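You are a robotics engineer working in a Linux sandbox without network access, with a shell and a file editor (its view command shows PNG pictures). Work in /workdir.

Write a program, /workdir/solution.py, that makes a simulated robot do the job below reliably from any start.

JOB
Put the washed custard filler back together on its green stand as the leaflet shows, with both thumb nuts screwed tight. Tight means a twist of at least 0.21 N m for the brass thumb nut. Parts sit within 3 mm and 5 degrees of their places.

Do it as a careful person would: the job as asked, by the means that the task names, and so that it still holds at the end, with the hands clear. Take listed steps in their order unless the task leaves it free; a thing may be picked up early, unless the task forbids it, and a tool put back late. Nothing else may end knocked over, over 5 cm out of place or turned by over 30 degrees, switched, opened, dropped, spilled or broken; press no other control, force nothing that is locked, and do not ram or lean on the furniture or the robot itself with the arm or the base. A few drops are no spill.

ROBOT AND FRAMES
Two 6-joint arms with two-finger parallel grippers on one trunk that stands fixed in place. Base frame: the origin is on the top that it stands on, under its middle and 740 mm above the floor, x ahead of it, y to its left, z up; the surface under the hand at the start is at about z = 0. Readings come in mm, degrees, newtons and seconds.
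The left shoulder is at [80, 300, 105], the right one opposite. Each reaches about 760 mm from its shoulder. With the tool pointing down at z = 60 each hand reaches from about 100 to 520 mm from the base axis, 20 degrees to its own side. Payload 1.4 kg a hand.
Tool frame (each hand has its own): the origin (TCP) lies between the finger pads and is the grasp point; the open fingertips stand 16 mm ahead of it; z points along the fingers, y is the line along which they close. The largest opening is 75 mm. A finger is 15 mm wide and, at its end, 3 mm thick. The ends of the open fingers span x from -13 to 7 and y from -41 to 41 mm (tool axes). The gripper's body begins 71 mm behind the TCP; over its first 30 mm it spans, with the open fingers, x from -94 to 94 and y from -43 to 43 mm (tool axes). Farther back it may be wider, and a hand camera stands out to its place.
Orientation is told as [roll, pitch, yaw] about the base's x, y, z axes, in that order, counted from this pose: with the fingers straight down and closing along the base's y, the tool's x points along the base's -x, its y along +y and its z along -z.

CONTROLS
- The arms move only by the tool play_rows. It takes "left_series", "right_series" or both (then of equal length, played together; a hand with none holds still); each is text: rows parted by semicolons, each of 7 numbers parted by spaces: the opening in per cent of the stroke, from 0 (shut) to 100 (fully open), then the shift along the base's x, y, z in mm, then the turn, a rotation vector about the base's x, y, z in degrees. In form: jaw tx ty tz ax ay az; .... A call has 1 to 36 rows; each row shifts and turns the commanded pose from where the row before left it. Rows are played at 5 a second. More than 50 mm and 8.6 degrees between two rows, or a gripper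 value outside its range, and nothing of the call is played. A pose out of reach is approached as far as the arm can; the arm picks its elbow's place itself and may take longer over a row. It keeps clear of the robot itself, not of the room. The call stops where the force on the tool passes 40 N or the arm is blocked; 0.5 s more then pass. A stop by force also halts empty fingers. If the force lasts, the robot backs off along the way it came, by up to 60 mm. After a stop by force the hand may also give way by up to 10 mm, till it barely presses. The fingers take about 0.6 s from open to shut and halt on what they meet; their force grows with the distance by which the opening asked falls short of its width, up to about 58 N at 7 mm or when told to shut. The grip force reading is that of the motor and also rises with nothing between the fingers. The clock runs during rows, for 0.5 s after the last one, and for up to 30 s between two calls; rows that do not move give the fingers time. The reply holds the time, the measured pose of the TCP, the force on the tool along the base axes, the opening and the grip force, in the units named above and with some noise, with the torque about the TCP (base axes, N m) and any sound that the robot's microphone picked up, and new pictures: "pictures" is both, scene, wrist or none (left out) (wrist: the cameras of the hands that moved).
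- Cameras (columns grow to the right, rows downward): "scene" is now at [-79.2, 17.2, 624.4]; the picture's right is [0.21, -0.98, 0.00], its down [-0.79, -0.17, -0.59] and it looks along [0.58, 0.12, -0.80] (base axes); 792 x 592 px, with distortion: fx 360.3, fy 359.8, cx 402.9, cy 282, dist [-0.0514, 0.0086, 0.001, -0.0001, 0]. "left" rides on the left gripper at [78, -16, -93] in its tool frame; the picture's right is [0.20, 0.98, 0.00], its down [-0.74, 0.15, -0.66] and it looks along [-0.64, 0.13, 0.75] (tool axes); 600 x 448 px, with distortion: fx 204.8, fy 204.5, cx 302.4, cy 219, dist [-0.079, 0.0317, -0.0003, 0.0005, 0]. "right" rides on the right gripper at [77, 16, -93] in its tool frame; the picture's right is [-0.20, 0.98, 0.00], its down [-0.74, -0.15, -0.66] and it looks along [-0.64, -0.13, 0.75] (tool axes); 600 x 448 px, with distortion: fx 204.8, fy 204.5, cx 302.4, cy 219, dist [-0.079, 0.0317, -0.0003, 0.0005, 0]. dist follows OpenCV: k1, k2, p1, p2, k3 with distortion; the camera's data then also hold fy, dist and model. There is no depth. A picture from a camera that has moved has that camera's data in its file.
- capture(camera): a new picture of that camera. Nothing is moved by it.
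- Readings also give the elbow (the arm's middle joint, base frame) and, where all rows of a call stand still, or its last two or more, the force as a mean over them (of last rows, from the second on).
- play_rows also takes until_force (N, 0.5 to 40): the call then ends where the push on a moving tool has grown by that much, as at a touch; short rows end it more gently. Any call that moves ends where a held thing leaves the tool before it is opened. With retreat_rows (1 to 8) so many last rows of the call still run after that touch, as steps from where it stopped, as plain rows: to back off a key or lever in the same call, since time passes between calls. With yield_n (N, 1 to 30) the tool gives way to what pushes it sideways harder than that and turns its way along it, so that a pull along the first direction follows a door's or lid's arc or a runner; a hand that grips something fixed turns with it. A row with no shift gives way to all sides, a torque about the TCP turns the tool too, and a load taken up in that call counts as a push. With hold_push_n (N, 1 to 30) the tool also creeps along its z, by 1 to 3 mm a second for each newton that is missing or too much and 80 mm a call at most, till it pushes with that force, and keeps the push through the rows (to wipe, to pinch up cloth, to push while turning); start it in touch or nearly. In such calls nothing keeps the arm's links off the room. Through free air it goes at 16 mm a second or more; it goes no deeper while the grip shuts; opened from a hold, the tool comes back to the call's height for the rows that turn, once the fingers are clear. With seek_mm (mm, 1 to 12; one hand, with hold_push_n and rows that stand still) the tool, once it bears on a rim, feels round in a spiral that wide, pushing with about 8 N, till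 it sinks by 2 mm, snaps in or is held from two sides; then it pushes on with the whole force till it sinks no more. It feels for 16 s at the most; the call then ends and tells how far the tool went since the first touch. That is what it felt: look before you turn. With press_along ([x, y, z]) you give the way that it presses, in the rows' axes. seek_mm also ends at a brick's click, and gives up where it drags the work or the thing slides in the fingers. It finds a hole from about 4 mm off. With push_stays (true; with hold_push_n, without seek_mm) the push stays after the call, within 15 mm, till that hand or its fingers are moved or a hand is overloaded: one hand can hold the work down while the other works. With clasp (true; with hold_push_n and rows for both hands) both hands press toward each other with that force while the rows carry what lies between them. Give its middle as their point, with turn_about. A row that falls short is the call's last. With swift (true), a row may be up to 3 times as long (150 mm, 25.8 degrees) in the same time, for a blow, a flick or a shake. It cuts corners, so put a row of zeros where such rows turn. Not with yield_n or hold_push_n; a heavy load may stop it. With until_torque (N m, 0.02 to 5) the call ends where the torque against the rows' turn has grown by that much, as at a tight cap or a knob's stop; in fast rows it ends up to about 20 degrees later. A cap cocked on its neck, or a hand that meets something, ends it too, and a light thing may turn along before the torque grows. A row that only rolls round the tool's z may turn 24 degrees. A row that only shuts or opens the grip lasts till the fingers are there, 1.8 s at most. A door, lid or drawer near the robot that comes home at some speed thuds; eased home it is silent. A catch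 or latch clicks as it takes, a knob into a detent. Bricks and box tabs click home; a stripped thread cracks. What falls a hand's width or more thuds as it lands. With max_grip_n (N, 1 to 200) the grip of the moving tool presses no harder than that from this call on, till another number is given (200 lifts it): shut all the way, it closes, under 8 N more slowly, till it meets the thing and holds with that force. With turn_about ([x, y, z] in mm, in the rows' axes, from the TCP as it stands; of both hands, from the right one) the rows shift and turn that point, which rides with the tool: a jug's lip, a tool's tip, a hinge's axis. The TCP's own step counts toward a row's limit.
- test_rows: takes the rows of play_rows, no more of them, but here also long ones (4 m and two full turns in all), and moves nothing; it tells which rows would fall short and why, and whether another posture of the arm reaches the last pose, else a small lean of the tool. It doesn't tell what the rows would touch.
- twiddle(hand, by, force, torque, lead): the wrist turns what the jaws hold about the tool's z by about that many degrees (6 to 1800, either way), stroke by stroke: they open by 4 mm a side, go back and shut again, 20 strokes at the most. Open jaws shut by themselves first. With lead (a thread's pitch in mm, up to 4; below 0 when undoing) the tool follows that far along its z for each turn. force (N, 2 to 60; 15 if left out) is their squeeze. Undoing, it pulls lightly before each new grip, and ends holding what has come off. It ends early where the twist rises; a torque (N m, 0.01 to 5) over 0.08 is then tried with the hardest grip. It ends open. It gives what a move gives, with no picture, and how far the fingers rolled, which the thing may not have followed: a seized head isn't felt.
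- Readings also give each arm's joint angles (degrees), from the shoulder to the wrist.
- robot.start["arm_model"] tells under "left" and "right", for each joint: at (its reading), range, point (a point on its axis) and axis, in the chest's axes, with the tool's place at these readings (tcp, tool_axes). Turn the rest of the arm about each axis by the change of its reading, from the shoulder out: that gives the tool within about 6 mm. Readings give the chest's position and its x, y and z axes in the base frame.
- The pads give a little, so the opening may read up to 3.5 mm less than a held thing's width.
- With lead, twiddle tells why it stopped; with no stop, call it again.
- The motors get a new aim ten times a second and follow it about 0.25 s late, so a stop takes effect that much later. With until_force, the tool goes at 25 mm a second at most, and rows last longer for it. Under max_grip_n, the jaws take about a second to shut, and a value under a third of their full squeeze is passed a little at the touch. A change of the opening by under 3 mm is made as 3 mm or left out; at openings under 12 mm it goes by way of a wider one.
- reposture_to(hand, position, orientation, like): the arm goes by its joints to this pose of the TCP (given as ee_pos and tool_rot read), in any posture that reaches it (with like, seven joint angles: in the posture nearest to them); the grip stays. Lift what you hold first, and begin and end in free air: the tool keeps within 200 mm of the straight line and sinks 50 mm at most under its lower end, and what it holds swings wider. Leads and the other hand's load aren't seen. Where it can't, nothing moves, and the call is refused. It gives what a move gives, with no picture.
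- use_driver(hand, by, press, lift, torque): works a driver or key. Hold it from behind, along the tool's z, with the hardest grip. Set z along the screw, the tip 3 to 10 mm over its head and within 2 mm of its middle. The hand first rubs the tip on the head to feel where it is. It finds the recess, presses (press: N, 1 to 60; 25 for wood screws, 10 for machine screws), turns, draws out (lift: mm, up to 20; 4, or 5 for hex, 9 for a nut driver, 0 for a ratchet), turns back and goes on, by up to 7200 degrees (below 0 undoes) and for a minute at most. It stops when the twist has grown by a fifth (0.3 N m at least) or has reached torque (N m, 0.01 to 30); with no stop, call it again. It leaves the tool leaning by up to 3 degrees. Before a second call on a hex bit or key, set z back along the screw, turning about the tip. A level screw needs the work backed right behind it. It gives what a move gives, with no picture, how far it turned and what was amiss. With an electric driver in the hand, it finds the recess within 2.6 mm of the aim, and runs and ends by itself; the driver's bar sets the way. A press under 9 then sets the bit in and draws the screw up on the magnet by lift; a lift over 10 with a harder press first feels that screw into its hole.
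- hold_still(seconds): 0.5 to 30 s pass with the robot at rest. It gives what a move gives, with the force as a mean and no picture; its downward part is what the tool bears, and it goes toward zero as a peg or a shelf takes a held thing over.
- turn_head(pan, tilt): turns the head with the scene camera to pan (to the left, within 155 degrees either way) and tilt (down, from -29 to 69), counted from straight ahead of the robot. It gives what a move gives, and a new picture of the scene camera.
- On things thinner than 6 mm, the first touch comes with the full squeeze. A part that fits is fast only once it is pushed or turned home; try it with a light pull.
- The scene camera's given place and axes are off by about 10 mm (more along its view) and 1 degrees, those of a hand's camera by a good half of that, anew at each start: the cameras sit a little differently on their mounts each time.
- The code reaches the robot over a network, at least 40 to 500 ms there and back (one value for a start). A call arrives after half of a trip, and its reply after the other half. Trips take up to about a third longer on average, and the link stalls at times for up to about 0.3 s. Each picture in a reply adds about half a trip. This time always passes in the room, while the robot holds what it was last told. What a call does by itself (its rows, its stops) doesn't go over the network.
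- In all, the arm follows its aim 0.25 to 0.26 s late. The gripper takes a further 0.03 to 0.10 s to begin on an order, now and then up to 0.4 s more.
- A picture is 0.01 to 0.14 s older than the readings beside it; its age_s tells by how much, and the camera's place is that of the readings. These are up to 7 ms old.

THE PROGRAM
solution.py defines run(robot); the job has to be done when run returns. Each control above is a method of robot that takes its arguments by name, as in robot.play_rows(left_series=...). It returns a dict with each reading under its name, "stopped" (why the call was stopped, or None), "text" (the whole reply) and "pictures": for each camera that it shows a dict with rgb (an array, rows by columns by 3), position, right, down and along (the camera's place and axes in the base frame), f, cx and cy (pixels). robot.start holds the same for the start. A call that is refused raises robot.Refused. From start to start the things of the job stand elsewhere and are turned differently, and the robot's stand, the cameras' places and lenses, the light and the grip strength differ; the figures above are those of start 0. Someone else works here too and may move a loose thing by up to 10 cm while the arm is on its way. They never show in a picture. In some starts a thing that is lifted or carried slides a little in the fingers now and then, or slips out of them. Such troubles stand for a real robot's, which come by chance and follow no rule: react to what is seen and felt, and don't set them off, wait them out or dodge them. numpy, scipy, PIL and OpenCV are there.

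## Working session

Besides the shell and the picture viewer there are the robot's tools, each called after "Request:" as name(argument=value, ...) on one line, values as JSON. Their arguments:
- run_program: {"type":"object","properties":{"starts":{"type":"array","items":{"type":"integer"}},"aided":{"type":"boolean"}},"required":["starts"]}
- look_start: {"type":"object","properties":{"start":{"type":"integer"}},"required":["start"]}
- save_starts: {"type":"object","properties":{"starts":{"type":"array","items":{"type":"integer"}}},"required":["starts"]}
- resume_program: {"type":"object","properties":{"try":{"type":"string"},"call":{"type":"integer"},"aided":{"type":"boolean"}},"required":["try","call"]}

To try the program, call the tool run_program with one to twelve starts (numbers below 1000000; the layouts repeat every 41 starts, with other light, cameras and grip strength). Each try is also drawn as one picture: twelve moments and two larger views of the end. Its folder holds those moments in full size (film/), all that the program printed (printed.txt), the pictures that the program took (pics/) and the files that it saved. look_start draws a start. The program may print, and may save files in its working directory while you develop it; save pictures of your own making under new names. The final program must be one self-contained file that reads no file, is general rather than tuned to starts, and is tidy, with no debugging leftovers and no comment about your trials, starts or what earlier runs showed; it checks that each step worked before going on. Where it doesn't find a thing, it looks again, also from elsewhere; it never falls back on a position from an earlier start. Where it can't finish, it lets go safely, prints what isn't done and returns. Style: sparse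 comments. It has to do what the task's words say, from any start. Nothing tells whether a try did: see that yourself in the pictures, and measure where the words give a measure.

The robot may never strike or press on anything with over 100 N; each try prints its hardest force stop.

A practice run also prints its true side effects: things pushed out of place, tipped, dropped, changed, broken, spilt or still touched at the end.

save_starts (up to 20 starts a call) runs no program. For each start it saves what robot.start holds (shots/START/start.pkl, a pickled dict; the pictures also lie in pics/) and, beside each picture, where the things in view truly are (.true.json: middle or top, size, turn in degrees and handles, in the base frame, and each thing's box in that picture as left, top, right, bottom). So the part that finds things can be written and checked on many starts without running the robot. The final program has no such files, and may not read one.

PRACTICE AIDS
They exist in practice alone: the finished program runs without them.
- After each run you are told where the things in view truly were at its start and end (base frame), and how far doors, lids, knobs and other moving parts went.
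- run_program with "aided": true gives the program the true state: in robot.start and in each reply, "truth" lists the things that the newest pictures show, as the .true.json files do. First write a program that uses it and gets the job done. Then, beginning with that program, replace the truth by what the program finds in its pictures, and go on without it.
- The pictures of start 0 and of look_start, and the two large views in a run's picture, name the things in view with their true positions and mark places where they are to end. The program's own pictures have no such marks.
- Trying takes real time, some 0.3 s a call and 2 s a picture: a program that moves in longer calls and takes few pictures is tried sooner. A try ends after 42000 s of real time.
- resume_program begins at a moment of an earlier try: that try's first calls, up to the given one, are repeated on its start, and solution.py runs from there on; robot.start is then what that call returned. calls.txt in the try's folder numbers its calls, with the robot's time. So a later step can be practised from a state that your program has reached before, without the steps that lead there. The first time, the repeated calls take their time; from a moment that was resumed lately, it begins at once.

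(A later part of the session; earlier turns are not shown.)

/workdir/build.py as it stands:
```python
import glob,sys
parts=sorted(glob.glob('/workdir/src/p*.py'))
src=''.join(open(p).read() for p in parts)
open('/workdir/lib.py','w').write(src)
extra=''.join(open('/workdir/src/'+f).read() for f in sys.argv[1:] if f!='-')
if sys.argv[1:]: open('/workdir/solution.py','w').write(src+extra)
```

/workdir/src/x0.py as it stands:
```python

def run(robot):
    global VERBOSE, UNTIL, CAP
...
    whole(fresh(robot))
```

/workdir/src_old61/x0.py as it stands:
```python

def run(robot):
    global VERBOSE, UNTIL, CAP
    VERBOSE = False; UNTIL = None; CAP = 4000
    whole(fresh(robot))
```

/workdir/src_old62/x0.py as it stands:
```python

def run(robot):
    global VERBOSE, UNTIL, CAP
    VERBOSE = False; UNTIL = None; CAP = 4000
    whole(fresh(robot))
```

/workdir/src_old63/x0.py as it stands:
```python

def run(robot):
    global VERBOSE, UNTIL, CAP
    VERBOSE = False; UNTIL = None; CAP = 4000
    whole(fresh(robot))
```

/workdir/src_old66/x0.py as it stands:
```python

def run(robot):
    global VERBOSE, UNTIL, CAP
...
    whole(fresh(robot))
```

```bash
cd /workdir && ls && cat x0.py && cat build.py
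```

```text
__pycache__
acc.py
acc2.py
all.sh
ba.py
base.py
body.py
build.py
cal.py
cal2.py
cals.pkl
cases.py
cases2.py
crop.py
crop2.py
dbg.py
det.py
det2.py
det2s.py
drift.py
dry.py
ed.py
fitkin.py
fl.py
g1.py
g2.py
g3.py
g4.py
g5.py
g6.py
g7.py
g8.py
g9.py
geo.py
grip.pkl
guard_d.pkl
guard_in.pkl
kin.py
last.sh
lib.py
lint.py
log.sh
mont.py
mv.py
nutatt.py
off.py
pics
pl.py
plays.py
pn.py
prof.py
prof2.py
prof3.py
prof4.py
pt.py
py
runs
seat.py
seat_s.py
sfm.py
shots
sight.pkl
sim.py
solution.py
src
src_old43
src_old49
src_old50
src_old54
src_old55
src_old59
src_old61
src_old62
src_old63
src_old66
start0
t1.py
t2.py
t3.py
t4.py
t5.py
t6.py
t7.py
t8.py
tab.py
tr.py
tw.py
views0.pkl
vis.py
why.py
```

```bash
cd /workdir && cat src/x0.py && cat src/x3.py && cat build.py && wc -l src/*.py && python lint.py
```

```text
def run(robot):
    global VERBOSE, UNTIL, CAP
    VERBOSE = False; UNTIL = None; CAP = 6000
    whole(fresh(robot))

def run(robot):
    global VERBOSE, UNTIL, CAP, SEED, ONLY, SIMCAP
    VERBOSE = False; UNTIL = None; CAP = 4500; SEED = 0
    job = fresh(robot); job.clamped = True
    if START % 41 in (10, 36): ONLY = ['nut']; CAP = 1500
    elif START % 41 == 9: UNTIL = "nozzle"; CAP = 1500
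    else: practice(job)
    whole(job)
import glob,sys
parts=sorted(glob.glob('/workdir/src/p*.py'))
src=''.join(open(p).read() for p in parts)
open('/workdir/lib.py','w').write(src)
extra=''.join(open('/workdir/src/'+f).read() for f in sys.argv[1:] if f!='-')
if sys.argv[1:]: open('/workdir/solution.py','w').write(src+extra)
   194 src/dev.py
   129 src/p1_geo.py
   199 src/p2_shapes.py
   277 src/p3_vision.py
   362 src/p4_rig.py
   416 src/p5_world.py
   429 src/p6_plan.py
   767 src/p7_job.py
     5 src/x0.py
     8 src/x1.py
    45 src/x2.py
     9 src/x3.py
  2840 total
unused globals set()
attrs never set ['cost', 'simplices', 'width', 'OPEN', 'start', 'SLACK', 'search', 'STIFFNESS', 'Refused', 'turn_head', 'DRIFT', 'STAND', 'entry', 'play_rows', 'test_rows', 'SAG', 'FRICTION', 'catch', 'equations', 'CENTRES', 'SCENE', 'groups']
attrs never read ['force']
long lines 0
```

```bash
cd /workdir && cat src/p6_plan.py
```

```text
# ---------------------------------------------------------------- planning

PARK = np.array([0., -42., 90., 42., 90., 0.])
# Width in the fingers, how low they reach on it, their squeeze, how far off its guides still catch it, and
# the height of its foot where it meets them, where it is let go and where it sits.
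Fit = namedtuple('Fit', 'width reach squeeze catch entry release seat')
FITS = {
    'gasket': Fit(52, -3, 30, 1.2, STUD_TOP, 85, SHELF),
    'nozzle': Fit(32, 37.5, 25, 4, 84, 73, 48),
    'valve': Fit(18, 24.5, 25, 3.5, 99, 88, 77.3),
    'barrel': Fit(43, 38, 22, 3, 99, 84, 84),
    'plate': Fit(52, -4, 200, 1.2, STUD_TOP, BARREL_TOP, BARREL_TOP),
    'nut': Fit(28, 3.5, 30, 2, STUD_TOP, 159.5, 159.5),
    'piston': Fit(16, 46, 40, 2.3, 152, 118.6, 118.6),
    'bar': Fit(28, 2.5, 50, 2.3, 205.6, 188.1, 188.1),
}
Plan = namedtuple('Plan', 'cost arm grasp opening')
PITCH, THREAD_END = 1.25, 140
TILTS = (10, 17, 24, 31, 38, 45, 53)
LEAN = 8
# How far parts may be tipped when they are put down, and the tilts that some of them then sink to.
SET_DOWN = {'nozzle': (78, 0, 112, 180), 'valve': (84, 112, 180), 'barrel': (0, 90), 'nut': (0, 90, 104, 180),
            'piston': (0, 80, 112), 'bar': (0, 42, 90)}
SINKS = {('nozzle', 112): 78, ('valve', 112): 84, ('nut', 104): 90, ('bar', 42): 0}
# Room left to the robot's own body: what its guard always accepts, and the least that it may.
ROOMY, SNUG = 20, -3
PLAY = 5
BACK = pose([0, 0, -42])
SHUT = 3


def parked(arm):
    return abs(arm.angles() - PARK).max() < 8


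def facing(yaw, tilt, roll=0):
    return about(2, yaw) @ about(1, -tilt) @ about(0, roll) @ FLIP


def tip_depth(R):
    """How far the finger ends reach below the pads' middle."""
    return -min((R @ ([x, 0, z] - PAD))[2] for z, xs, _ in FINGER[:3] for x in xs)


def holding(kind, yaw, tilt, along=0):
    """The tool's pose in a part's own frame."""
    R = facing(yaw, tilt)
    return pose([0, along, FITS[kind].reach + min(tip_depth(R), 11.5)] - R @ PAD, R)


def sideways(tool):
    """Whether one finger is under the other, so that the hand has to back out before it can rise."""
    return abs(tool[..., 2, 1]) > .5


def width(kind, grip):
    """The width between the pads of a part whose pose in the tool's frame is grip."""
    shape = SHAPES[kind]
    if abs(grip[1, 2]) > .7:
        return shape.high[2]
    z = np.clip(apply(inverse(grip), PAD)[2], 0, shape.high[2])
    return 2 * max((max(r0, r1) for r0, z0, r1, z1, _ in shape.cones if z0 - 6 < z < z1 + 6), default=shape.high[0])


def gape(part, tool, guard):
    spare = 9 if part.cornered else 12 if guard == SNUG else 18
    return min(width(part.kind, inverse(tool) @ part.pose) + spare, 75)


class Planner:
    def __init__(self, world, arm, skip=(), other_at=None, guard=ROOMY):
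        self.world, self.arm, self.guard = world, arm, guard
        self.closest = 1 if any(part.cornered for part in skip) else 4
        bodies = world.obstacles(arm, skip, other_at, guard)
        self.obstacles, self.for_load = Obstacles(bodies), Obstacles([body[:2] for body in bodies])
        tall = [body for body in bodies if body[0].high[2] > PEDESTAL.high[2] or body[1][2, 3] > 60]
        self.for_upper = Obstacles(tall)

    def gap(self, q, opening, enough=25., fingers_up=0., load=True):
        arm = self.arm
        tips, *rest, upper, fore, wrist = arm.bodies(q, opening)
        hand = [(tips[0], shifted(tips[1], fingers_up * UP)), *rest, wrist]
        least = self.for_upper.gap([upper], self.obstacles.gap([*hand, fore], enough), False)
        if load and arm.held:
            hand.append((arm.held.shape, tips[1] @ arm.grip))
            least = self.for_load.gap(hand[-1:], least)
        return Obstacles([(*upper, self.guard - 6)]).gap(hand, least, False)

    def passable(self, stops, margin, ends):
        arm = self.arm
        path = np.vstack([np.linspace(a, b, int(abs(b - a).max() / 2.5) + 2)[1:] for a, b in zip(stops, stops[1:])])
        tools = np.array([forward(arm.side, q) for q in (stops[0], *path)])
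        if length(wrist_point(arm.side, tools)[:, :2]).min() < 25:
            return False
        along = np.cumsum(length(np.diff(tools[:, :3, 3], axis=0)))
        need = np.minimum(margin, np.minimum(ends[0] + .2 * along, ends[1] + .2 * (along[-1] - along)) - 2)
        return all(self.gap(path[k], arm.span(), need[k] + 1) >= need[k] for k in RNG.permutation(len(path)))

    def route(self, goal, margin=25.):
        arm = self.arm
        start = arm.angles()
        ends = [self.gap(q, arm.span(), margin) for q in (start, goal)]
        options = [[start, goal]]
        for k in range(240):
            raised = np.zeros((2, 6))
            raised[:, 1:4] = RNG.uniform([-45, -35, -20], [5, 30, 15], (2, 3)) * (k + 12) / 150
            raised[:, 4:] = RNG.normal(0, k / 12, (2, 2))
            between = np.array([RNG.uniform(0, .15), RNG.uniform(.85, 1)] if k % 3 else [RNG.uniform(.1, .9)])
            vias = start + np.outer(between, goal - start) + raised[:len(between)]
            options.append([start, *arm.within(vias), goal])
        options.sort(key=lambda stops: length(np.diff(stops, axis=0) * [1, 1, 1, .6, .5, .3]).sum())
        for allowed in (margin, margin / 2, 6):
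            for stops in options:
                if self.passable(stops, allowed, ends) and (self.guard == ROOMY or arm.allowed(
                        np.vstack([np.linspace(a, b, 11)[1:] for a, b in zip(stops, stops[1:])]))):
                    return stops
        raise Trouble(f'no free way for the {arm.name} arm')

    def vantage(self, points, earlier=(), margin=35., distances=(150, 360), of=None):
        """A posture from which the hand's camera sees most of the points, unlike the earlier ones."""
        arm, world = self.arm, self.world
        middle, mount = points.mean(0), world.calibration.mount(arm.side)
        outward, tools = heading(arm.outward(middle)), []
        for yaw, tilt, roll, x, y, far in RNG.uniform((-100, -35, -45, -.6, -.8, distances[0]),
                                                      (100, 50, 45, .6, -.2, distances[1]), (3000, 6)):
            R, ray = facing(outward + yaw, tilt, roll), np.array([x, y, 1])
            tools.append(pose(middle - R @ apply(mount, far * ray / length(ray)), R))
        tools = np.array(tools)
        qs = arm.solve(tools)
        usable = (arm.room(qs) > 4) & (tools[:, 2, 3] > 125) & ~arm.stretched(tools)
        view, ranked = View(world.robot.start['pictures'][arm.name], pose()), []
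        around = world.bodies([of]) if of else [body for body in world.bodies(stand=False) if body[0].high[2] > 100]
        for M, q in zip(tools[usable][:200], qs[usable]):
            view.pose, view.bodies = M @ mount, arm.hand(M, arm.opening)[:2] + around
            novelty = min([length((q - other) * [1.5, 1.5, 1.5, 1.5, 1, .6]) for other in earlier] + [90])
            score = view.shows(points).mean() + novelty / 200 - length(view.pose[:3, 3] - middle) / 800
            ranked.append((score, tuple(q)))
        for _, q in sorted(ranked, reverse=True):
            if self.gap(np.array(q), arm.opening, margin + 1) > margin:
                return np.array(q)
        raise Trouble(f'the {arm.name} hand has nowhere to look from')

    def strain(self, tools, rise, kind=None):
        """How awkward each tool pose is, with room to rise from it; inf where out of reach."""
        arm, raised = self.arm, lifted(tools, rise)
        q = arm.solve(tools)
        low, high = arm.room(q), arm.room(arm.solve(raised))
        leaning = arm.room(arm.solve(arm.leaned(raised, LEAN, PAD, kind in STRIPS)))
        cost = (14 - np.minimum(low, high)).clip(0, 30) + abs(q[:, 4] - 90) / 5 + abs(q[:, 5]) / 20
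        cost += 20 * arm.stretched(tools)
        return np.where((low > 2) & (np.maximum(high, leaning) > 2), cost + 12 * (high < 2), np.inf)

    def crowding(self, M, opening, rise, kind=None):
        """How tight it is round the hand on its way up from M; inf where it would touch."""
        least = 16.
        for z in np.linspace(0, rise, int(rise / 25) + 2):
            q = self.arm.solve(self.arm.eased(shifted(M, z * UP), LEAN, PAD, kind in STRIPS))
            least = self.gap(q, opening, least, 7., False)
            if not least >= self.closest:
                return np.inf
        return 120 * (1 / least - 1 / 16)

    def admitted(self, M, opening):
        """Whether the robot's guard lets the hand down onto M, with some play."""
        arm = self.arm
        if self.guard == ROOMY and M[0, 3] > 160:
            return True
        key = (*M.round(1).ravel(), opening, *map(parked, self.world.arms))
        if key not in arm.verdicts:
            if not arm.held and abs(arm.opening - opening) > 3 and self.gap(arm.angles(), opening, 4) > 3:
                arm.set_jaw(opening)
            way = [q for z in (40, 30, 20, 10, 0) for q in arm.run_up(arm.eased(shifted(M, z * UP), 2 * LEAN))]
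            around = [shifted(M, d) for d in box((-PLAY, PLAY), (-PLAY, PLAY), (0, 15))]
            path = np.array([*np.linspace(arm.angles(), way[0], 6)[1:], *way])
            arm.verdicts[key] = np.isfinite(path).all() and arm.allowed(path, 5, around)
        return arm.verdicts[key]

    def best(self, tools, opening, rise, kind=None, extra=0.):
        """Cost and index of the best of these tool poses."""
        costs, found = self.strain(tools, rise, kind) + extra, (np.inf, None)
        for k in np.argsort(costs):
            if costs[k] >= found[0] - 2:
                break
            cost = costs[k] + self.crowding(tools[k], opening, rise, kind)
            if cost < found[0] and self.admitted(tools[k], opening):
                found = cost, k
        return found

    def clumsiness(self, tools, rise, kind, awkward):
        """What it costs that the arm reaches far, or sees a strip only edge-on, where the part meets its
        guides; inf where that makes it too unsteady, unless an awkward pose has to do."""
        arm, raised = self.arm, lifted(tools, rise - 10)
        raised = arm.leaned(raised, (2 - arm.room(arm.solve(raised))).clip(0, LEAN), PAD, kind in STRIPS)
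        straight = np.nan_to_num(62 - arm.solve(raised)[:, 2]).clip(0) * (kind in STRIPS)
        unsteady = arm.stretched(raised) | (straight > 17) | (abs(tools[:, 2, 1]) > .9) & (kind in STRIPS)
        trapped = sideways(tools) & (arm.room(arm.solve(tools @ BACK)) < 4)
        return np.where(trapped | unsteady & (not awkward), np.inf, straight + 40 * unsteady)

    def setting(self, kind, grip, places, rise, awkward=True):
        """Cost and index of the best of these poses for a part that is held so."""
        tools = places @ inverse(grip)
        return self.best(tools, width(kind, grip) + 12, rise, kind, self.clumsiness(tools, rise, kind, awkward))


@lru_cache(maxsize=None)
def strip_holds(kind):
    shape, holds = SHAPES[kind], []
    offsets = {'gasket': (12, 30, 48, 66), 'plate': (12, 28, 44), 'bar': (15, 30, 44, 58)}[kind]
    for tilt, along, yaw, roll in product((-38, -35, -31, -24, -17, 0, 28, 35, *TILTS),
                                          (0, *offsets, *np.negative(offsets)), (-90, 90), (0, -90, 90)):
        M = pose(shape.centre, about(1, roll)) @ pose(-shape.centre) @ holding(kind, yaw, tilt, along)
        hand = [(PALM, M), (camera(1), M), (camera(-1), M)]
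        if (kind == 'bar' or not roll) and Obstacles([(shape, pose())]).gap(hand, 7, False) > 6:
            holds.append((abs(tilt) + abs(along) / (2 if kind == 'plate' else 5), M))
    return holds


@lru_cache(maxsize=4)
def pinches(kind, axes, seed):
    """Rough holds, anywhere along a part with these axes or on both its ends, that are good enough to move it."""
    shape, holds, axis = SHAPES[kind], [], 1 if kind in STRIPS else 2
    body, ends = Obstacles([(shape, pose())]), np.diag(shape.high - shape.centre - 5)
    ranges = (0, -45, -35, -1, -6, 0, -4), (360, 55, 35, 1, 6, 0, 1)
    for yaw, tilt, roll, along, *off in np.random.default_rng(seed).uniform(*ranges, (2500, 7)):
        R = np.reshape(axes, (3, 3)).T @ facing(yaw, tilt, roll)
        askew = np.degrees(np.arcsin(min(abs(R[axis, 1]), 1)))
        if askew > 78 and shape.high[axis] < 65:
            askew, along = 100 - askew, 0
        if askew < (6 if kind in STRIPS else 24):
            M = pose(shape.centre + along * ends[axis] - R @ (PAD - off), R)
            hand = fingers(round(width(kind, inverse(M))) + 9), PALM, camera(1), camera(-1)
            if body.gap([(piece, M) for piece in hand], 1, False) > 0:
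                cost = askew + abs(roll) / 2 + abs(tilt) / 4 + 3 * length(off) + abs(along) * shape.radius / 4
                holds.append((cost, [M]))
    return holds


def grasps(part):
    """Families of tool poses on a part, each with a cost; one family holds it the same way."""
    kind, M = part.kind, part.pose
    if part.cornered:
        families = pinches(kind, tuple(M[:3, :3].ravel()), len(part.failed))
    elif kind in STRIPS:
        families = [(cost, [hold]) for cost, hold in strip_holds(kind)]
    elif abs(M[2, 2]) > .9:
        end = pose() if M[2, 2] > 0 else pose((part.shape.high[2] + FITS[kind].reach - 1.5) * UP, FLIP)
        families = [(abs(tilt) + 15 * (tilt < 10), [end @ holding(kind, yaw, tilt) for yaw in range(0, 360, 15)])
                    for tilt in (-38, -31, -22, -12, 0, *TILTS)]
    else:
        families = [(abs(tilt), [holding(kind, heading(M[2, :2]) + yaw, tilt) for yaw in (0, -15, 15, 180, 165, 195)])
                    for tilt in range(-130, 131, 10)]
    for cost, holds in families:
        tools = M @ np.array(holds)
        half = width(kind, inverse(holds[0])) / 2
        aside = abs(tools[:, 2, 1]) * (half + (6 if part.cornered else 12))
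        sunk = (aside + [1.2 + tip_depth(T[:3, :3]) - apply(T, PAD)[2] for T in tools]).clip(0)
        tools[:, 2, 3] += sunk
        usable = (sunk < (7 if part.cornered else 10)) & (tools[:, 2, 2] < -.5)
        if part.cornered and kind not in STRIPS:
            usable &= part.shape.gap(apply(inverse(M) @ tools[0], PAD + box([0], (3 - half, half - 3), [0]))).max() < 1
        for failed in part.failed:
            usable &= abs(tools - failed)[:, :3, :3].max((1, 2)) > .2
        if usable.any():
            yield cost, tools[usable]


def settings(kind, seat):
    """The poses in which a part sits equally well."""
    return np.array([seat @ pose(R=about(2, yaw)) for yaw in range(0, 360, 180 if kind in STRIPS else 15)])


def plan_move(world, part, places, rise, arms=None, skip=()):
    """The best way to take the part so that it can be brought to one of the places."""
    kind, families, found = part.kind, list(grasps(part)), Plan(np.inf, None, None, None)
    for guard, arm in product((ROOMY, SNUG), arms or world.arms):
        taker, setter = (Planner(world, arm, [part, *skip], PARK, room) for room in (guard, ROOMY))
        options = []
        for cost, tools in families:
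            cost += 80 * (guard == SNUG)
            if cost < found.cost:
                bound = cost + taker.strain(tools, 40, kind).min()
                if bound < found.cost:
                    ends = places @ inverse(part.pose) @ tools[0]
                    bound += (setter.strain(ends, rise, kind) + setter.clumsiness(ends, rise, kind, part.awkward)).min()
                    options.append((bound, cost, tools))
        for bound, cost, tools in sorted(options, key=lambda option: option[0]):
            if bound >= found.cost - 2:
                break
            opening = gape(part, tools[0], guard)
            pick, k = taker.best(tools, opening, 40, kind)
            if k is not None:
                cost += pick + setter.setting(kind, inverse(tools[k]) @ part.pose, places, rise, part.awkward)[0]
                if cost < found.cost:
                    found = Plan(cost, arm, tools[k], opening)
    return found


def rests(world, part):
    """Free places to put a part down, the handiest first; each is a set of like poses."""
    kind, shape = part.kind, part.shape
    things = Obstacles([(MAST, pose()), *(body for body in world.bodies([part]) if body[0] is not RAILS)])
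    tilts = [tilt for tilt in SET_DOWN.get(kind, [0]) if part.arm or abs(tilt - lean(part.pose)) < 85]
    if kind == 'bar' and lean(part.pose) > 30 and not part.arm:
        tilts = SET_DOWN[kind][1:]
    elif part.cornered:
        tilts = sorted(tilts, key=lambda tilt: abs(tilt - lean(part.pose)))[:1]
    if kind in STRIPS and 'rails' in world.fixtures and 0 in tilts:
        for yaw, y, x in product((0, -20, 20), (0, -20, 20), (-90, -50, 0, 50)):
            M = world.fixtures['rails'][1] @ pose([x, y, RAILS.high[2]], about(2, yaw))
            if things.gap([(shape, M)], 21, False) > 20:
                yield settings(kind, M)
    things, spots = Obstacles([(MAST, pose()), *world.bodies([part])]), []
    for x, y in product(range(150, 520, 25), range(-300, int(world.bound) - 80, 25)):
        room = min(things.room([x, y, 10]), 90)
        if room > 50:
            spots.append((length([x - 280, y]) / 6 - room, x, y))
    taken = []
    for _, x, y in sorted(spots):
        if len(taken) < 8 and all(length([x - a, y - b]) > 70 for a, b in taken):
            taken.append((x, y))
    for tilt, (x, y) in product(tilts, taken):
        for yaw in range(0, 360, 30) if tilt % 180 or kind in STRIPS else [0]:
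            M = pose([x, y, 0], about(2, yaw)) @ lying(kind, tilt)
            if things.gap([(shape, M)], 21, False) > 20:
                yield settings(kind, M)


def settled(kind, M):
    """Where a part comes to rest when it is put down at M."""
    tilt = SINKS.get((kind, round(lean(M))))
    if tilt is None:
        return M
    return pose([*apply(M, SHAPES[kind].centre)[:2], 0], about(2, heading(M[:3, 2]))) @ lying(kind, tilt)


def onward(world, part, stops, places, rise):
    """Whether the part could be brought to one of the places if it were put down at these stops."""
    state = part.pose, part.arm, part.failed
    part.pose, part.arm, part.failed = settled(part.kind, stops[0]), None, []
    cost = plan_move(world, part, places, rise).cost
    part.pose, part.arm, part.failed = state
    return cost < np.inf


def neighbours(world, part):
    """The loose parts near this one that could be moved out of its way, the nearest first."""
    near = Obstacles([(part.shape, part.pose)])
    gaps = {other: near.gap([(other.shape, other.pose)], 70, False) for other in world.parts
            if other.loose() and other.kind in FITS and other is not part}
    return sorted((other for other in gaps if gaps[other] < 70 and movable(world, other)), key=gaps.get)


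def movable(world, part, skip=()):
    planners = [Planner(world, arm, [part, *skip], PARK, SNUG) for arm in world.arms]
    return any(planner.best(tools, gape(part, tools[0], SNUG), 40, part.kind)[0] < np.inf
               for planner in planners for _, tools in grasps(part))


def escapes(world, part):
    """The shifts along the table that take a part into more open space, the best first."""
    things, shifts = Obstacles([(MAST, pose()), world.wall(), *world.bodies([part])]), []

    def gap(shift):
        return things.gap([(part.shape, shifted(part.pose, shift))], 0, False)

    def openness(shift):
        X = part.middle() + shift
        return min(things.room(X), 70) - length(shift) / 10 + min(X[0], 0)

    for yaw in range(0, 360, 10):
        way = np.outer(range(0, 130, 10), about(2, yaw)[0])
        shifts.append(max(takewhile(lambda shift: gap(shift) > gap(way[0]) - 2, way), key=openness))
    return sorted((shift for shift in shifts if openness(shift) > openness(0 * shift) + 8), key=openness)[::-1]


def pokes(part, way):
    """Poses of the shut fingers right behind a part that is to be pushed this way, each with a cost."""
    body, middle, across = Obstacles([(part.shape, part.pose)]), part.middle(), np.cross(UP, way)
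    X = (apply(part.pose, part.shape.surface()) - middle) @ np.transpose([way, across, UP])
    low, high = X.min(0) + [0, 6, 3], X.max(0) - [0, 6, 3]
    ranges = (0, -45, -35, 4, *low[1:]), (360, 55, 35, 14, *np.maximum(low, high)[1:])
    for yaw, tilt, roll, back, aside, z in RNG.uniform(*ranges, (800, 6)):
        R, met = facing(yaw, tilt, roll), X[(X[:, 2] > z) & (abs(X[:, 1] - aside) < 5)]
        if len(met):
            M = pose(middle + (met[:, 0].min() - back) * way + aside * across - R[:, 2] * 16, R)
            M[2, 3] += middle[2] + z + tip_depth(R) - apply(M, PAD)[2]
            hand = [(piece, shifted(M, up * UP)) for up in (0, 12, 24) for piece in (fingers(SHUT), PALM)]
            if body.gap(hand, 2, False) > 1:
                yield 3 * abs(aside) + 2 * (z - low[2]) + 20 * abs(R[:, 1] @ across), M


def plan_push(world, part):
    """For a part that cannot be grasped, where the fingers go down behind it and the shift that pushes it."""
    found = Plan(np.inf, None, None, None), None
    for rank, shift in enumerate(escapes(world, part)):
        options = list(pokes(part, shift / length(shift))) if 30 + 4 * rank < found[0].cost else []
        for arm in world.arms * bool(options):
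            planner, (costs, tools) = Planner(world, arm, [part], PARK, SNUG), map(np.array, zip(*options))
            stages = np.array([[shifted(M, share * shift) for share in (.2, .4, .7, 1)] for M in tools])
            costs += 4 * rank + planner.strain(stages[:, -1], 40)
            for k in np.flatnonzero(costs < found[0].cost):
                costs[k] += max(planner.crowding(M, SHUT, 0) for M in stages[k])
            cost, k = planner.best(tools, SHUT, 40, extra=np.where(costs < found[0].cost, costs, np.inf))
            if cost < found[0].cost:
                found = Plan(cost, arm, tools[k], SHUT), shift
    return found


def plan_strokes(world, arm, nut, seat):
    """Sweep, tilt and starting yaw of the widest clockwise stroke that the arm can give a nut on this seat.
    Sweeps are whole facets of the knurl, so that a new grip does not turn the nut."""
    planner, found = Planner(world, arm, [nut], PARK), (0, 0, 0)
    for tilt in TILTS[:6]:
        tools = np.array([seat @ holding('nut', yaw, tilt) for yaw in range(0, -360, -5)])
        low, high = arm.solve(tools), arm.solve(lifted(tools, 8))
        ok = (np.minimum(arm.room(low), arm.room(high)) > 4) & ~arm.stretched(lifted(tools, 20))
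        ok &= planner.strain(tools, 30) < np.inf
        ok[ok] = [planner.gap(q, FITS['nut'].width + 14, 8, 7., False) > 7 for q in low[ok]]
        run = best = 0
        for k, free in enumerate(np.tile(ok, 2)):
            run = (run + 5) * free
            if run > best:
                best, middle = run, run / 2 - 2.5 - 5 * k
        sweep = min((best - 5) // 30 * 30, 120)
        if sweep > found[0]:
            found = sweep, tilt, middle + sweep / 2
    return found
```

Request:
run_program(starts=[174,215,256,282], aided=true)

```text
start 174: the program ran to its end; ended at 515 s after 695 calls; force stops 0; side effects: none; picture: runs/070_start174/film.png
truly, at the start (base frame, mm): custard filler stand middle [360.0, 226.0, 84.0], turned -91.0 degrees; white nozzle middle [520.0, 541.0, 26.0], turned 104.0 degrees; white nozzle middle [466.0, 356.0, 26.0], turned 73.0 degrees; white nozzle middle [229.0, 377.0, 26.0], turned 22.0 degrees; blue gasket middle [190.0, 15.0, 2.0], turned -70.0 degrees; red valve middle [295.0, 570.0, 42.0], turned -90.0 degrees; red valve middle [295.0, 500.0, 42.0], turned -90.0 degrees; red valve middle [295.0, 430.0, 42.0], turned -90.0 degrees; amber barrel middle [555.0, 657.0, 31.0], turned -22.0 degrees; amber barrel middle [350.0, 680.0, 31.0], turned 99.0 degrees; amber barrel middle [434.0, 465.0, 31.0], turned 61.0 degrees; clamp plate middle [395.0, -110.0, 19.0], turned -90.0 degrees; wooden push bar middle [109.0, 97.0, 9.0], turned -76.0 degrees; black piston middle [232.0, 274.0, 44.0], turned 79.0 degrees; black piston middle [583.0, -73.0, 44.0], turned -167.0 degrees; black piston middle [494.0, 49.0, 44.0], turned -54.0 degrees
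truly, at the end (base frame, mm): custard filler stand middle [360.0, 226.0, 84.0], turned -91.0 degrees; white nozzle middle [466.0, 356.0, 26.0], turned 73.0 degrees; white nozzle middle [229.0, 377.0, 26.0], turned 22.0 degrees; blue gasket middle [190.0, 15.0, 2.0], turned -70.0 degrees; red valve middle [295.0, 430.0, 42.0], turned -90.0 degrees; amber barrel middle [434.0, 465.0, 31.0], turned 61.0 degrees; clamp plate middle [395.0, -110.0, 19.0], turned -90.0 degrees; wooden push bar middle [109.0, 97.0, 9.0], turned -76.0 degrees; black piston middle [232.0, 274.0, 44.0], turned 79.0 degrees; black piston middle [583.0, -73.0, 44.0], turned -167.0 degrees; black piston middle [494.0, 49.0, 44.0], turned -54.0 degrees; brass thumb nut middle [363.0, 348.0, 168.0], turned 3.0 degrees; brass thumb nut middle [357.0, 104.0, 168.0], turned -132.0 degrees
508 the nut cannot be taken as planned | 695 Not done: 1 x gasket not in place, 3 x nozzle not in place, 3 x valve  cpu 176 wall 683 rss 279

start 215: the program ran to its end; ended at 350 s after 241 calls; force stops 0; side effects: none; picture: runs/070_start215/film.png
truly, at the start (base frame, mm): custard filler stand middle [360.0, 226.0, 84.0], turned -91.0 degrees; white nozzle middle [520.0, 541.0, 26.0], turned 104.0 degrees; white nozzle middle [466.0, 356.0, 26.0], turned 73.0 degrees; white nozzle middle [229.0, 377.0, 26.0], turned 22.0 degrees; blue gasket middle [190.0, 15.0, 2.0], turned -70.0 degrees; red valve middle [295.0, 570.0, 42.0], turned -90.0 degrees; red valve middle [295.0, 500.0, 42.0], turned -90.0 degrees; red valve middle [295.0, 430.0, 42.0], turned -90.0 degrees; amber barrel middle [555.0, 657.0, 31.0], turned -22.0 degrees; amber barrel middle [350.0, 680.0, 31.0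], turned 99.0 degrees; amber barrel middle [434.0, 465.0, 31.0], turned 61.0 degrees; clamp plate middle [395.0, -110.0, 19.0], turned -90.0 degrees; wooden push bar middle [109.0, 97.0, 9.0], turned -76.0 degrees; black piston middle [232.0, 274.0, 44.0], turned 79.0 degrees; black piston middle [583.0, -73.0, 44.0], turned -167.0 degrees; black piston middle [494.0, 49.0, 44.0], turned -54.0 degrees
truly, at the end (base frame, mm): custard filler stand middle [360.0, 226.0, 84.0], turned -91.0 degrees; white nozzle middle [520.0, 541.0, 26.0], turned 104.0 degrees; white nozzle middle [466.0, 356.0, 26.0], turned 73.0 degrees; white nozzle middle [229.0, 377.0, 26.0], turned 22.0 degrees; blue gasket middle [190.0, 15.0, 2.0], turned -70.0 degrees; red valve middle [295.0, 570.0, 42.0], turned -90.0 degrees; red valve middle [295.0, 500.0, 42.0], turned -90.0 degrees; red valve middle [295.0, 430.0, 42.0], turned -90.0 degrees; amber barrel middle [555.0, 657.0, 31.0], turned -22.0 degrees; amber barrel middle [350.0, 680.0, 31.0], turned 99.0 degrees; amber barrel middle [434.0, 465.0, 31.0], turned 61.0 degrees; clamp plate middle [395.0, -110.0, 19.0], turned -90.0 degrees; wooden push bar middle [110.0, 99.0, 11.0], turned -79.0 degrees; black piston middle [232.0, 274.0, 44.0], turned 79.0 degrees; black piston middle [583.0, -73.0, 44.0], turned -167.0 degrees; black piston middle [494.0, 49.0, 44.0], turned -54.0 degrees
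241 Not done: 1 x gasket not in place, 3 x nozzle not in place, 3 x valve  cpu 83 wall 361 rss 273

start 256: the program ran to its end; ended at 925 s after 1081 calls; force stops 0; side effects: none; picture: runs/070_start256/film.png
truly, at the start (base frame, mm): custard filler stand middle [360.0, 226.0, 84.0], turned -91.0 degrees; white nozzle middle [520.0, 541.0, 26.0], turned 104.0 degrees; white nozzle middle [466.0, 356.0, 26.0], turned 73.0 degrees; white nozzle middle [229.0, 377.0, 26.0], turned 22.0 degrees; blue gasket middle [190.0, 15.0, 2.0], turned -70.0 degrees; red valve middle [295.0, 570.0, 42.0], turned -90.0 degrees; red valve middle [295.0, 500.0, 42.0], turned -90.0 degrees; red valve middle [295.0, 430.0, 42.0], turned -90.0 degrees; amber barrel middle [555.0, 657.0, 31.0], turned -22.0 degrees; amber barrel middle [350.0, 680.0, 31.0], turned 99.0 degrees; amber barrel middle [434.0, 465.0, 31.0], turned 61.0 degrees; clamp plate middle [395.0, -110.0, 19.0], turned -90.0 degrees; wooden push bar middle [109.0, 97.0, 9.0], turned -76.0 degrees; black piston middle [232.0, 274.0, 44.0], turned 79.0 degrees; black piston middle [583.0, -73.0, 44.0], turned -167.0 degrees; black piston middle [494.0, 49.0, 44.0], turned -54.0 degrees
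truly, at the end (base frame, mm): custard filler stand middle [360.0, 226.0, 84.0], turned -91.0 degrees; white nozzle middle [520.0, 541.0, 26.0], turned 104.0 degrees; white nozzle middle [466.0, 356.0, 26.0], turned 73.0 degrees; white nozzle middle [229.0, 377.0, 26.0], turned 22.0 degrees; blue gasket middle [190.0, 15.0, 2.0], turned -70.0 degrees; red valve middle [295.0, 570.0, 42.0], turned -90.0 degrees; red valve middle [295.0, 500.0, 42.0], turned -90.0 degrees; red valve middle [295.0, 430.0, 42.0], turned -90.0 degrees; amber barrel middle [555.0, 657.0, 31.0], turned -22.0 degrees; amber barrel middle [350.0, 680.0, 31.0], turned 99.0 degrees; amber barrel middle [434.0, 465.0, 31.0], turned 61.0 degrees; clamp plate middle [395.0, -110.0, 19.0], turned -90.0 degrees; wooden push bar middle [465.0, -109.0, 25.0], turned -90.0 degrees; black piston middle [232.0, 274.0, 44.0], turned 79.0 degrees; black piston middle [583.0, -73.0, 44.0], turned -167.0 degrees; black piston middle [494.0, 49.0, 44.0], turned -54.0 degrees
34 the nut is not where it was | 953 the nut cannot be taken as planned | 1081 Not done: 1 x gasket not in place, 3 x nozzle not in place, 3 x valve  cpu 278 wall 1081 rss 279

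start 282: the program ran to its end; ended at 204 s after 72 calls; force stops 0; side effects: none; picture: runs/070_start282/film.png
truly, at the start (base frame, mm): custard filler stand middle [369.0, 118.0, 84.0], turned -88.0 degrees; white nozzle middle [148.0, 194.0, 26.0], turned 87.0 degrees; white nozzle middle [418.0, 470.0, 26.0], turned -175.0 degrees; white nozzle middle [247.0, 429.0, 26.0], turned 10.0 degrees; blue gasket middle [305.0, -210.0, 18.0], turned -90.0 degrees; red valve middle [295.0, 470.0, 42.0], turned -90.0 degrees; red valve middle [295.0, 400.0, 42.0], turned -90.0 degrees; red valve middle [295.0, 330.0, 42.0], turned -90.0 degrees; amber barrel middle [472.0, 574.0, 31.0], turned -146.0 degrees; amber barrel middle [151.0, 297.0, 31.0], turned -30.0 degrees; amber barrel middle [482.0, 185.0, 31.0], turned 71.0 degrees; clamp plate middle [395.0, -210.0, 19.0], turned -90.0 degrees; wooden push bar middle [534.0, -212.0, 9.0], turned 89.0 degrees; black piston middle [494.0, 270.0, 44.0], turned 160.0 degrees; black piston middle [423.0, 331.0, 44.0], turned 179.0 degrees; black piston middle [267.0, -7.0, 44.0], turned -1.0 degrees
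truly, at the end (base frame, mm): custard filler stand middle [369.0, 118.0, 84.0], turned -88.0 degrees; white nozzle middle [148.0, 194.0, 26.0], turned 87.0 degrees; white nozzle middle [418.0, 470.0, 26.0], turned -175.0 degrees; white nozzle middle [247.0, 429.0, 26.0], turned 10.0 degrees; blue gasket middle [305.0, -210.0, 18.0], turned -90.0 degrees; red valve middle [295.0, 470.0, 42.0], turned -90.0 degrees; red valve middle [295.0, 400.0, 42.0], turned -90.0 degrees; red valve middle [295.0, 330.0, 42.0], turned -90.0 degrees; amber barrel middle [472.0, 574.0, 31.0], turned -146.0 degrees; amber barrel middle [151.0, 297.0, 31.0], turned -30.0 degrees; amber barrel middle [482.0, 185.0, 31.0], turned 71.0 degrees; clamp plate middle [395.0, -210.0, 19.0], turned -90.0 degrees; wooden push bar middle [534.0, -212.0, 9.0], turned 89.0 degrees; black piston middle [494.0, 270.0, 44.0], turned 160.0 degrees; black piston middle [423.0, 331.0, 44.0], turned 179.0 degrees; black piston middle [267.0, -7.0, 44.0], turned -1.0 degrees
72 Not done: 1 x gasket not in place, 3 x nozzle not in place, 3 x valve  cpu 40 wall 209 rss 277
```

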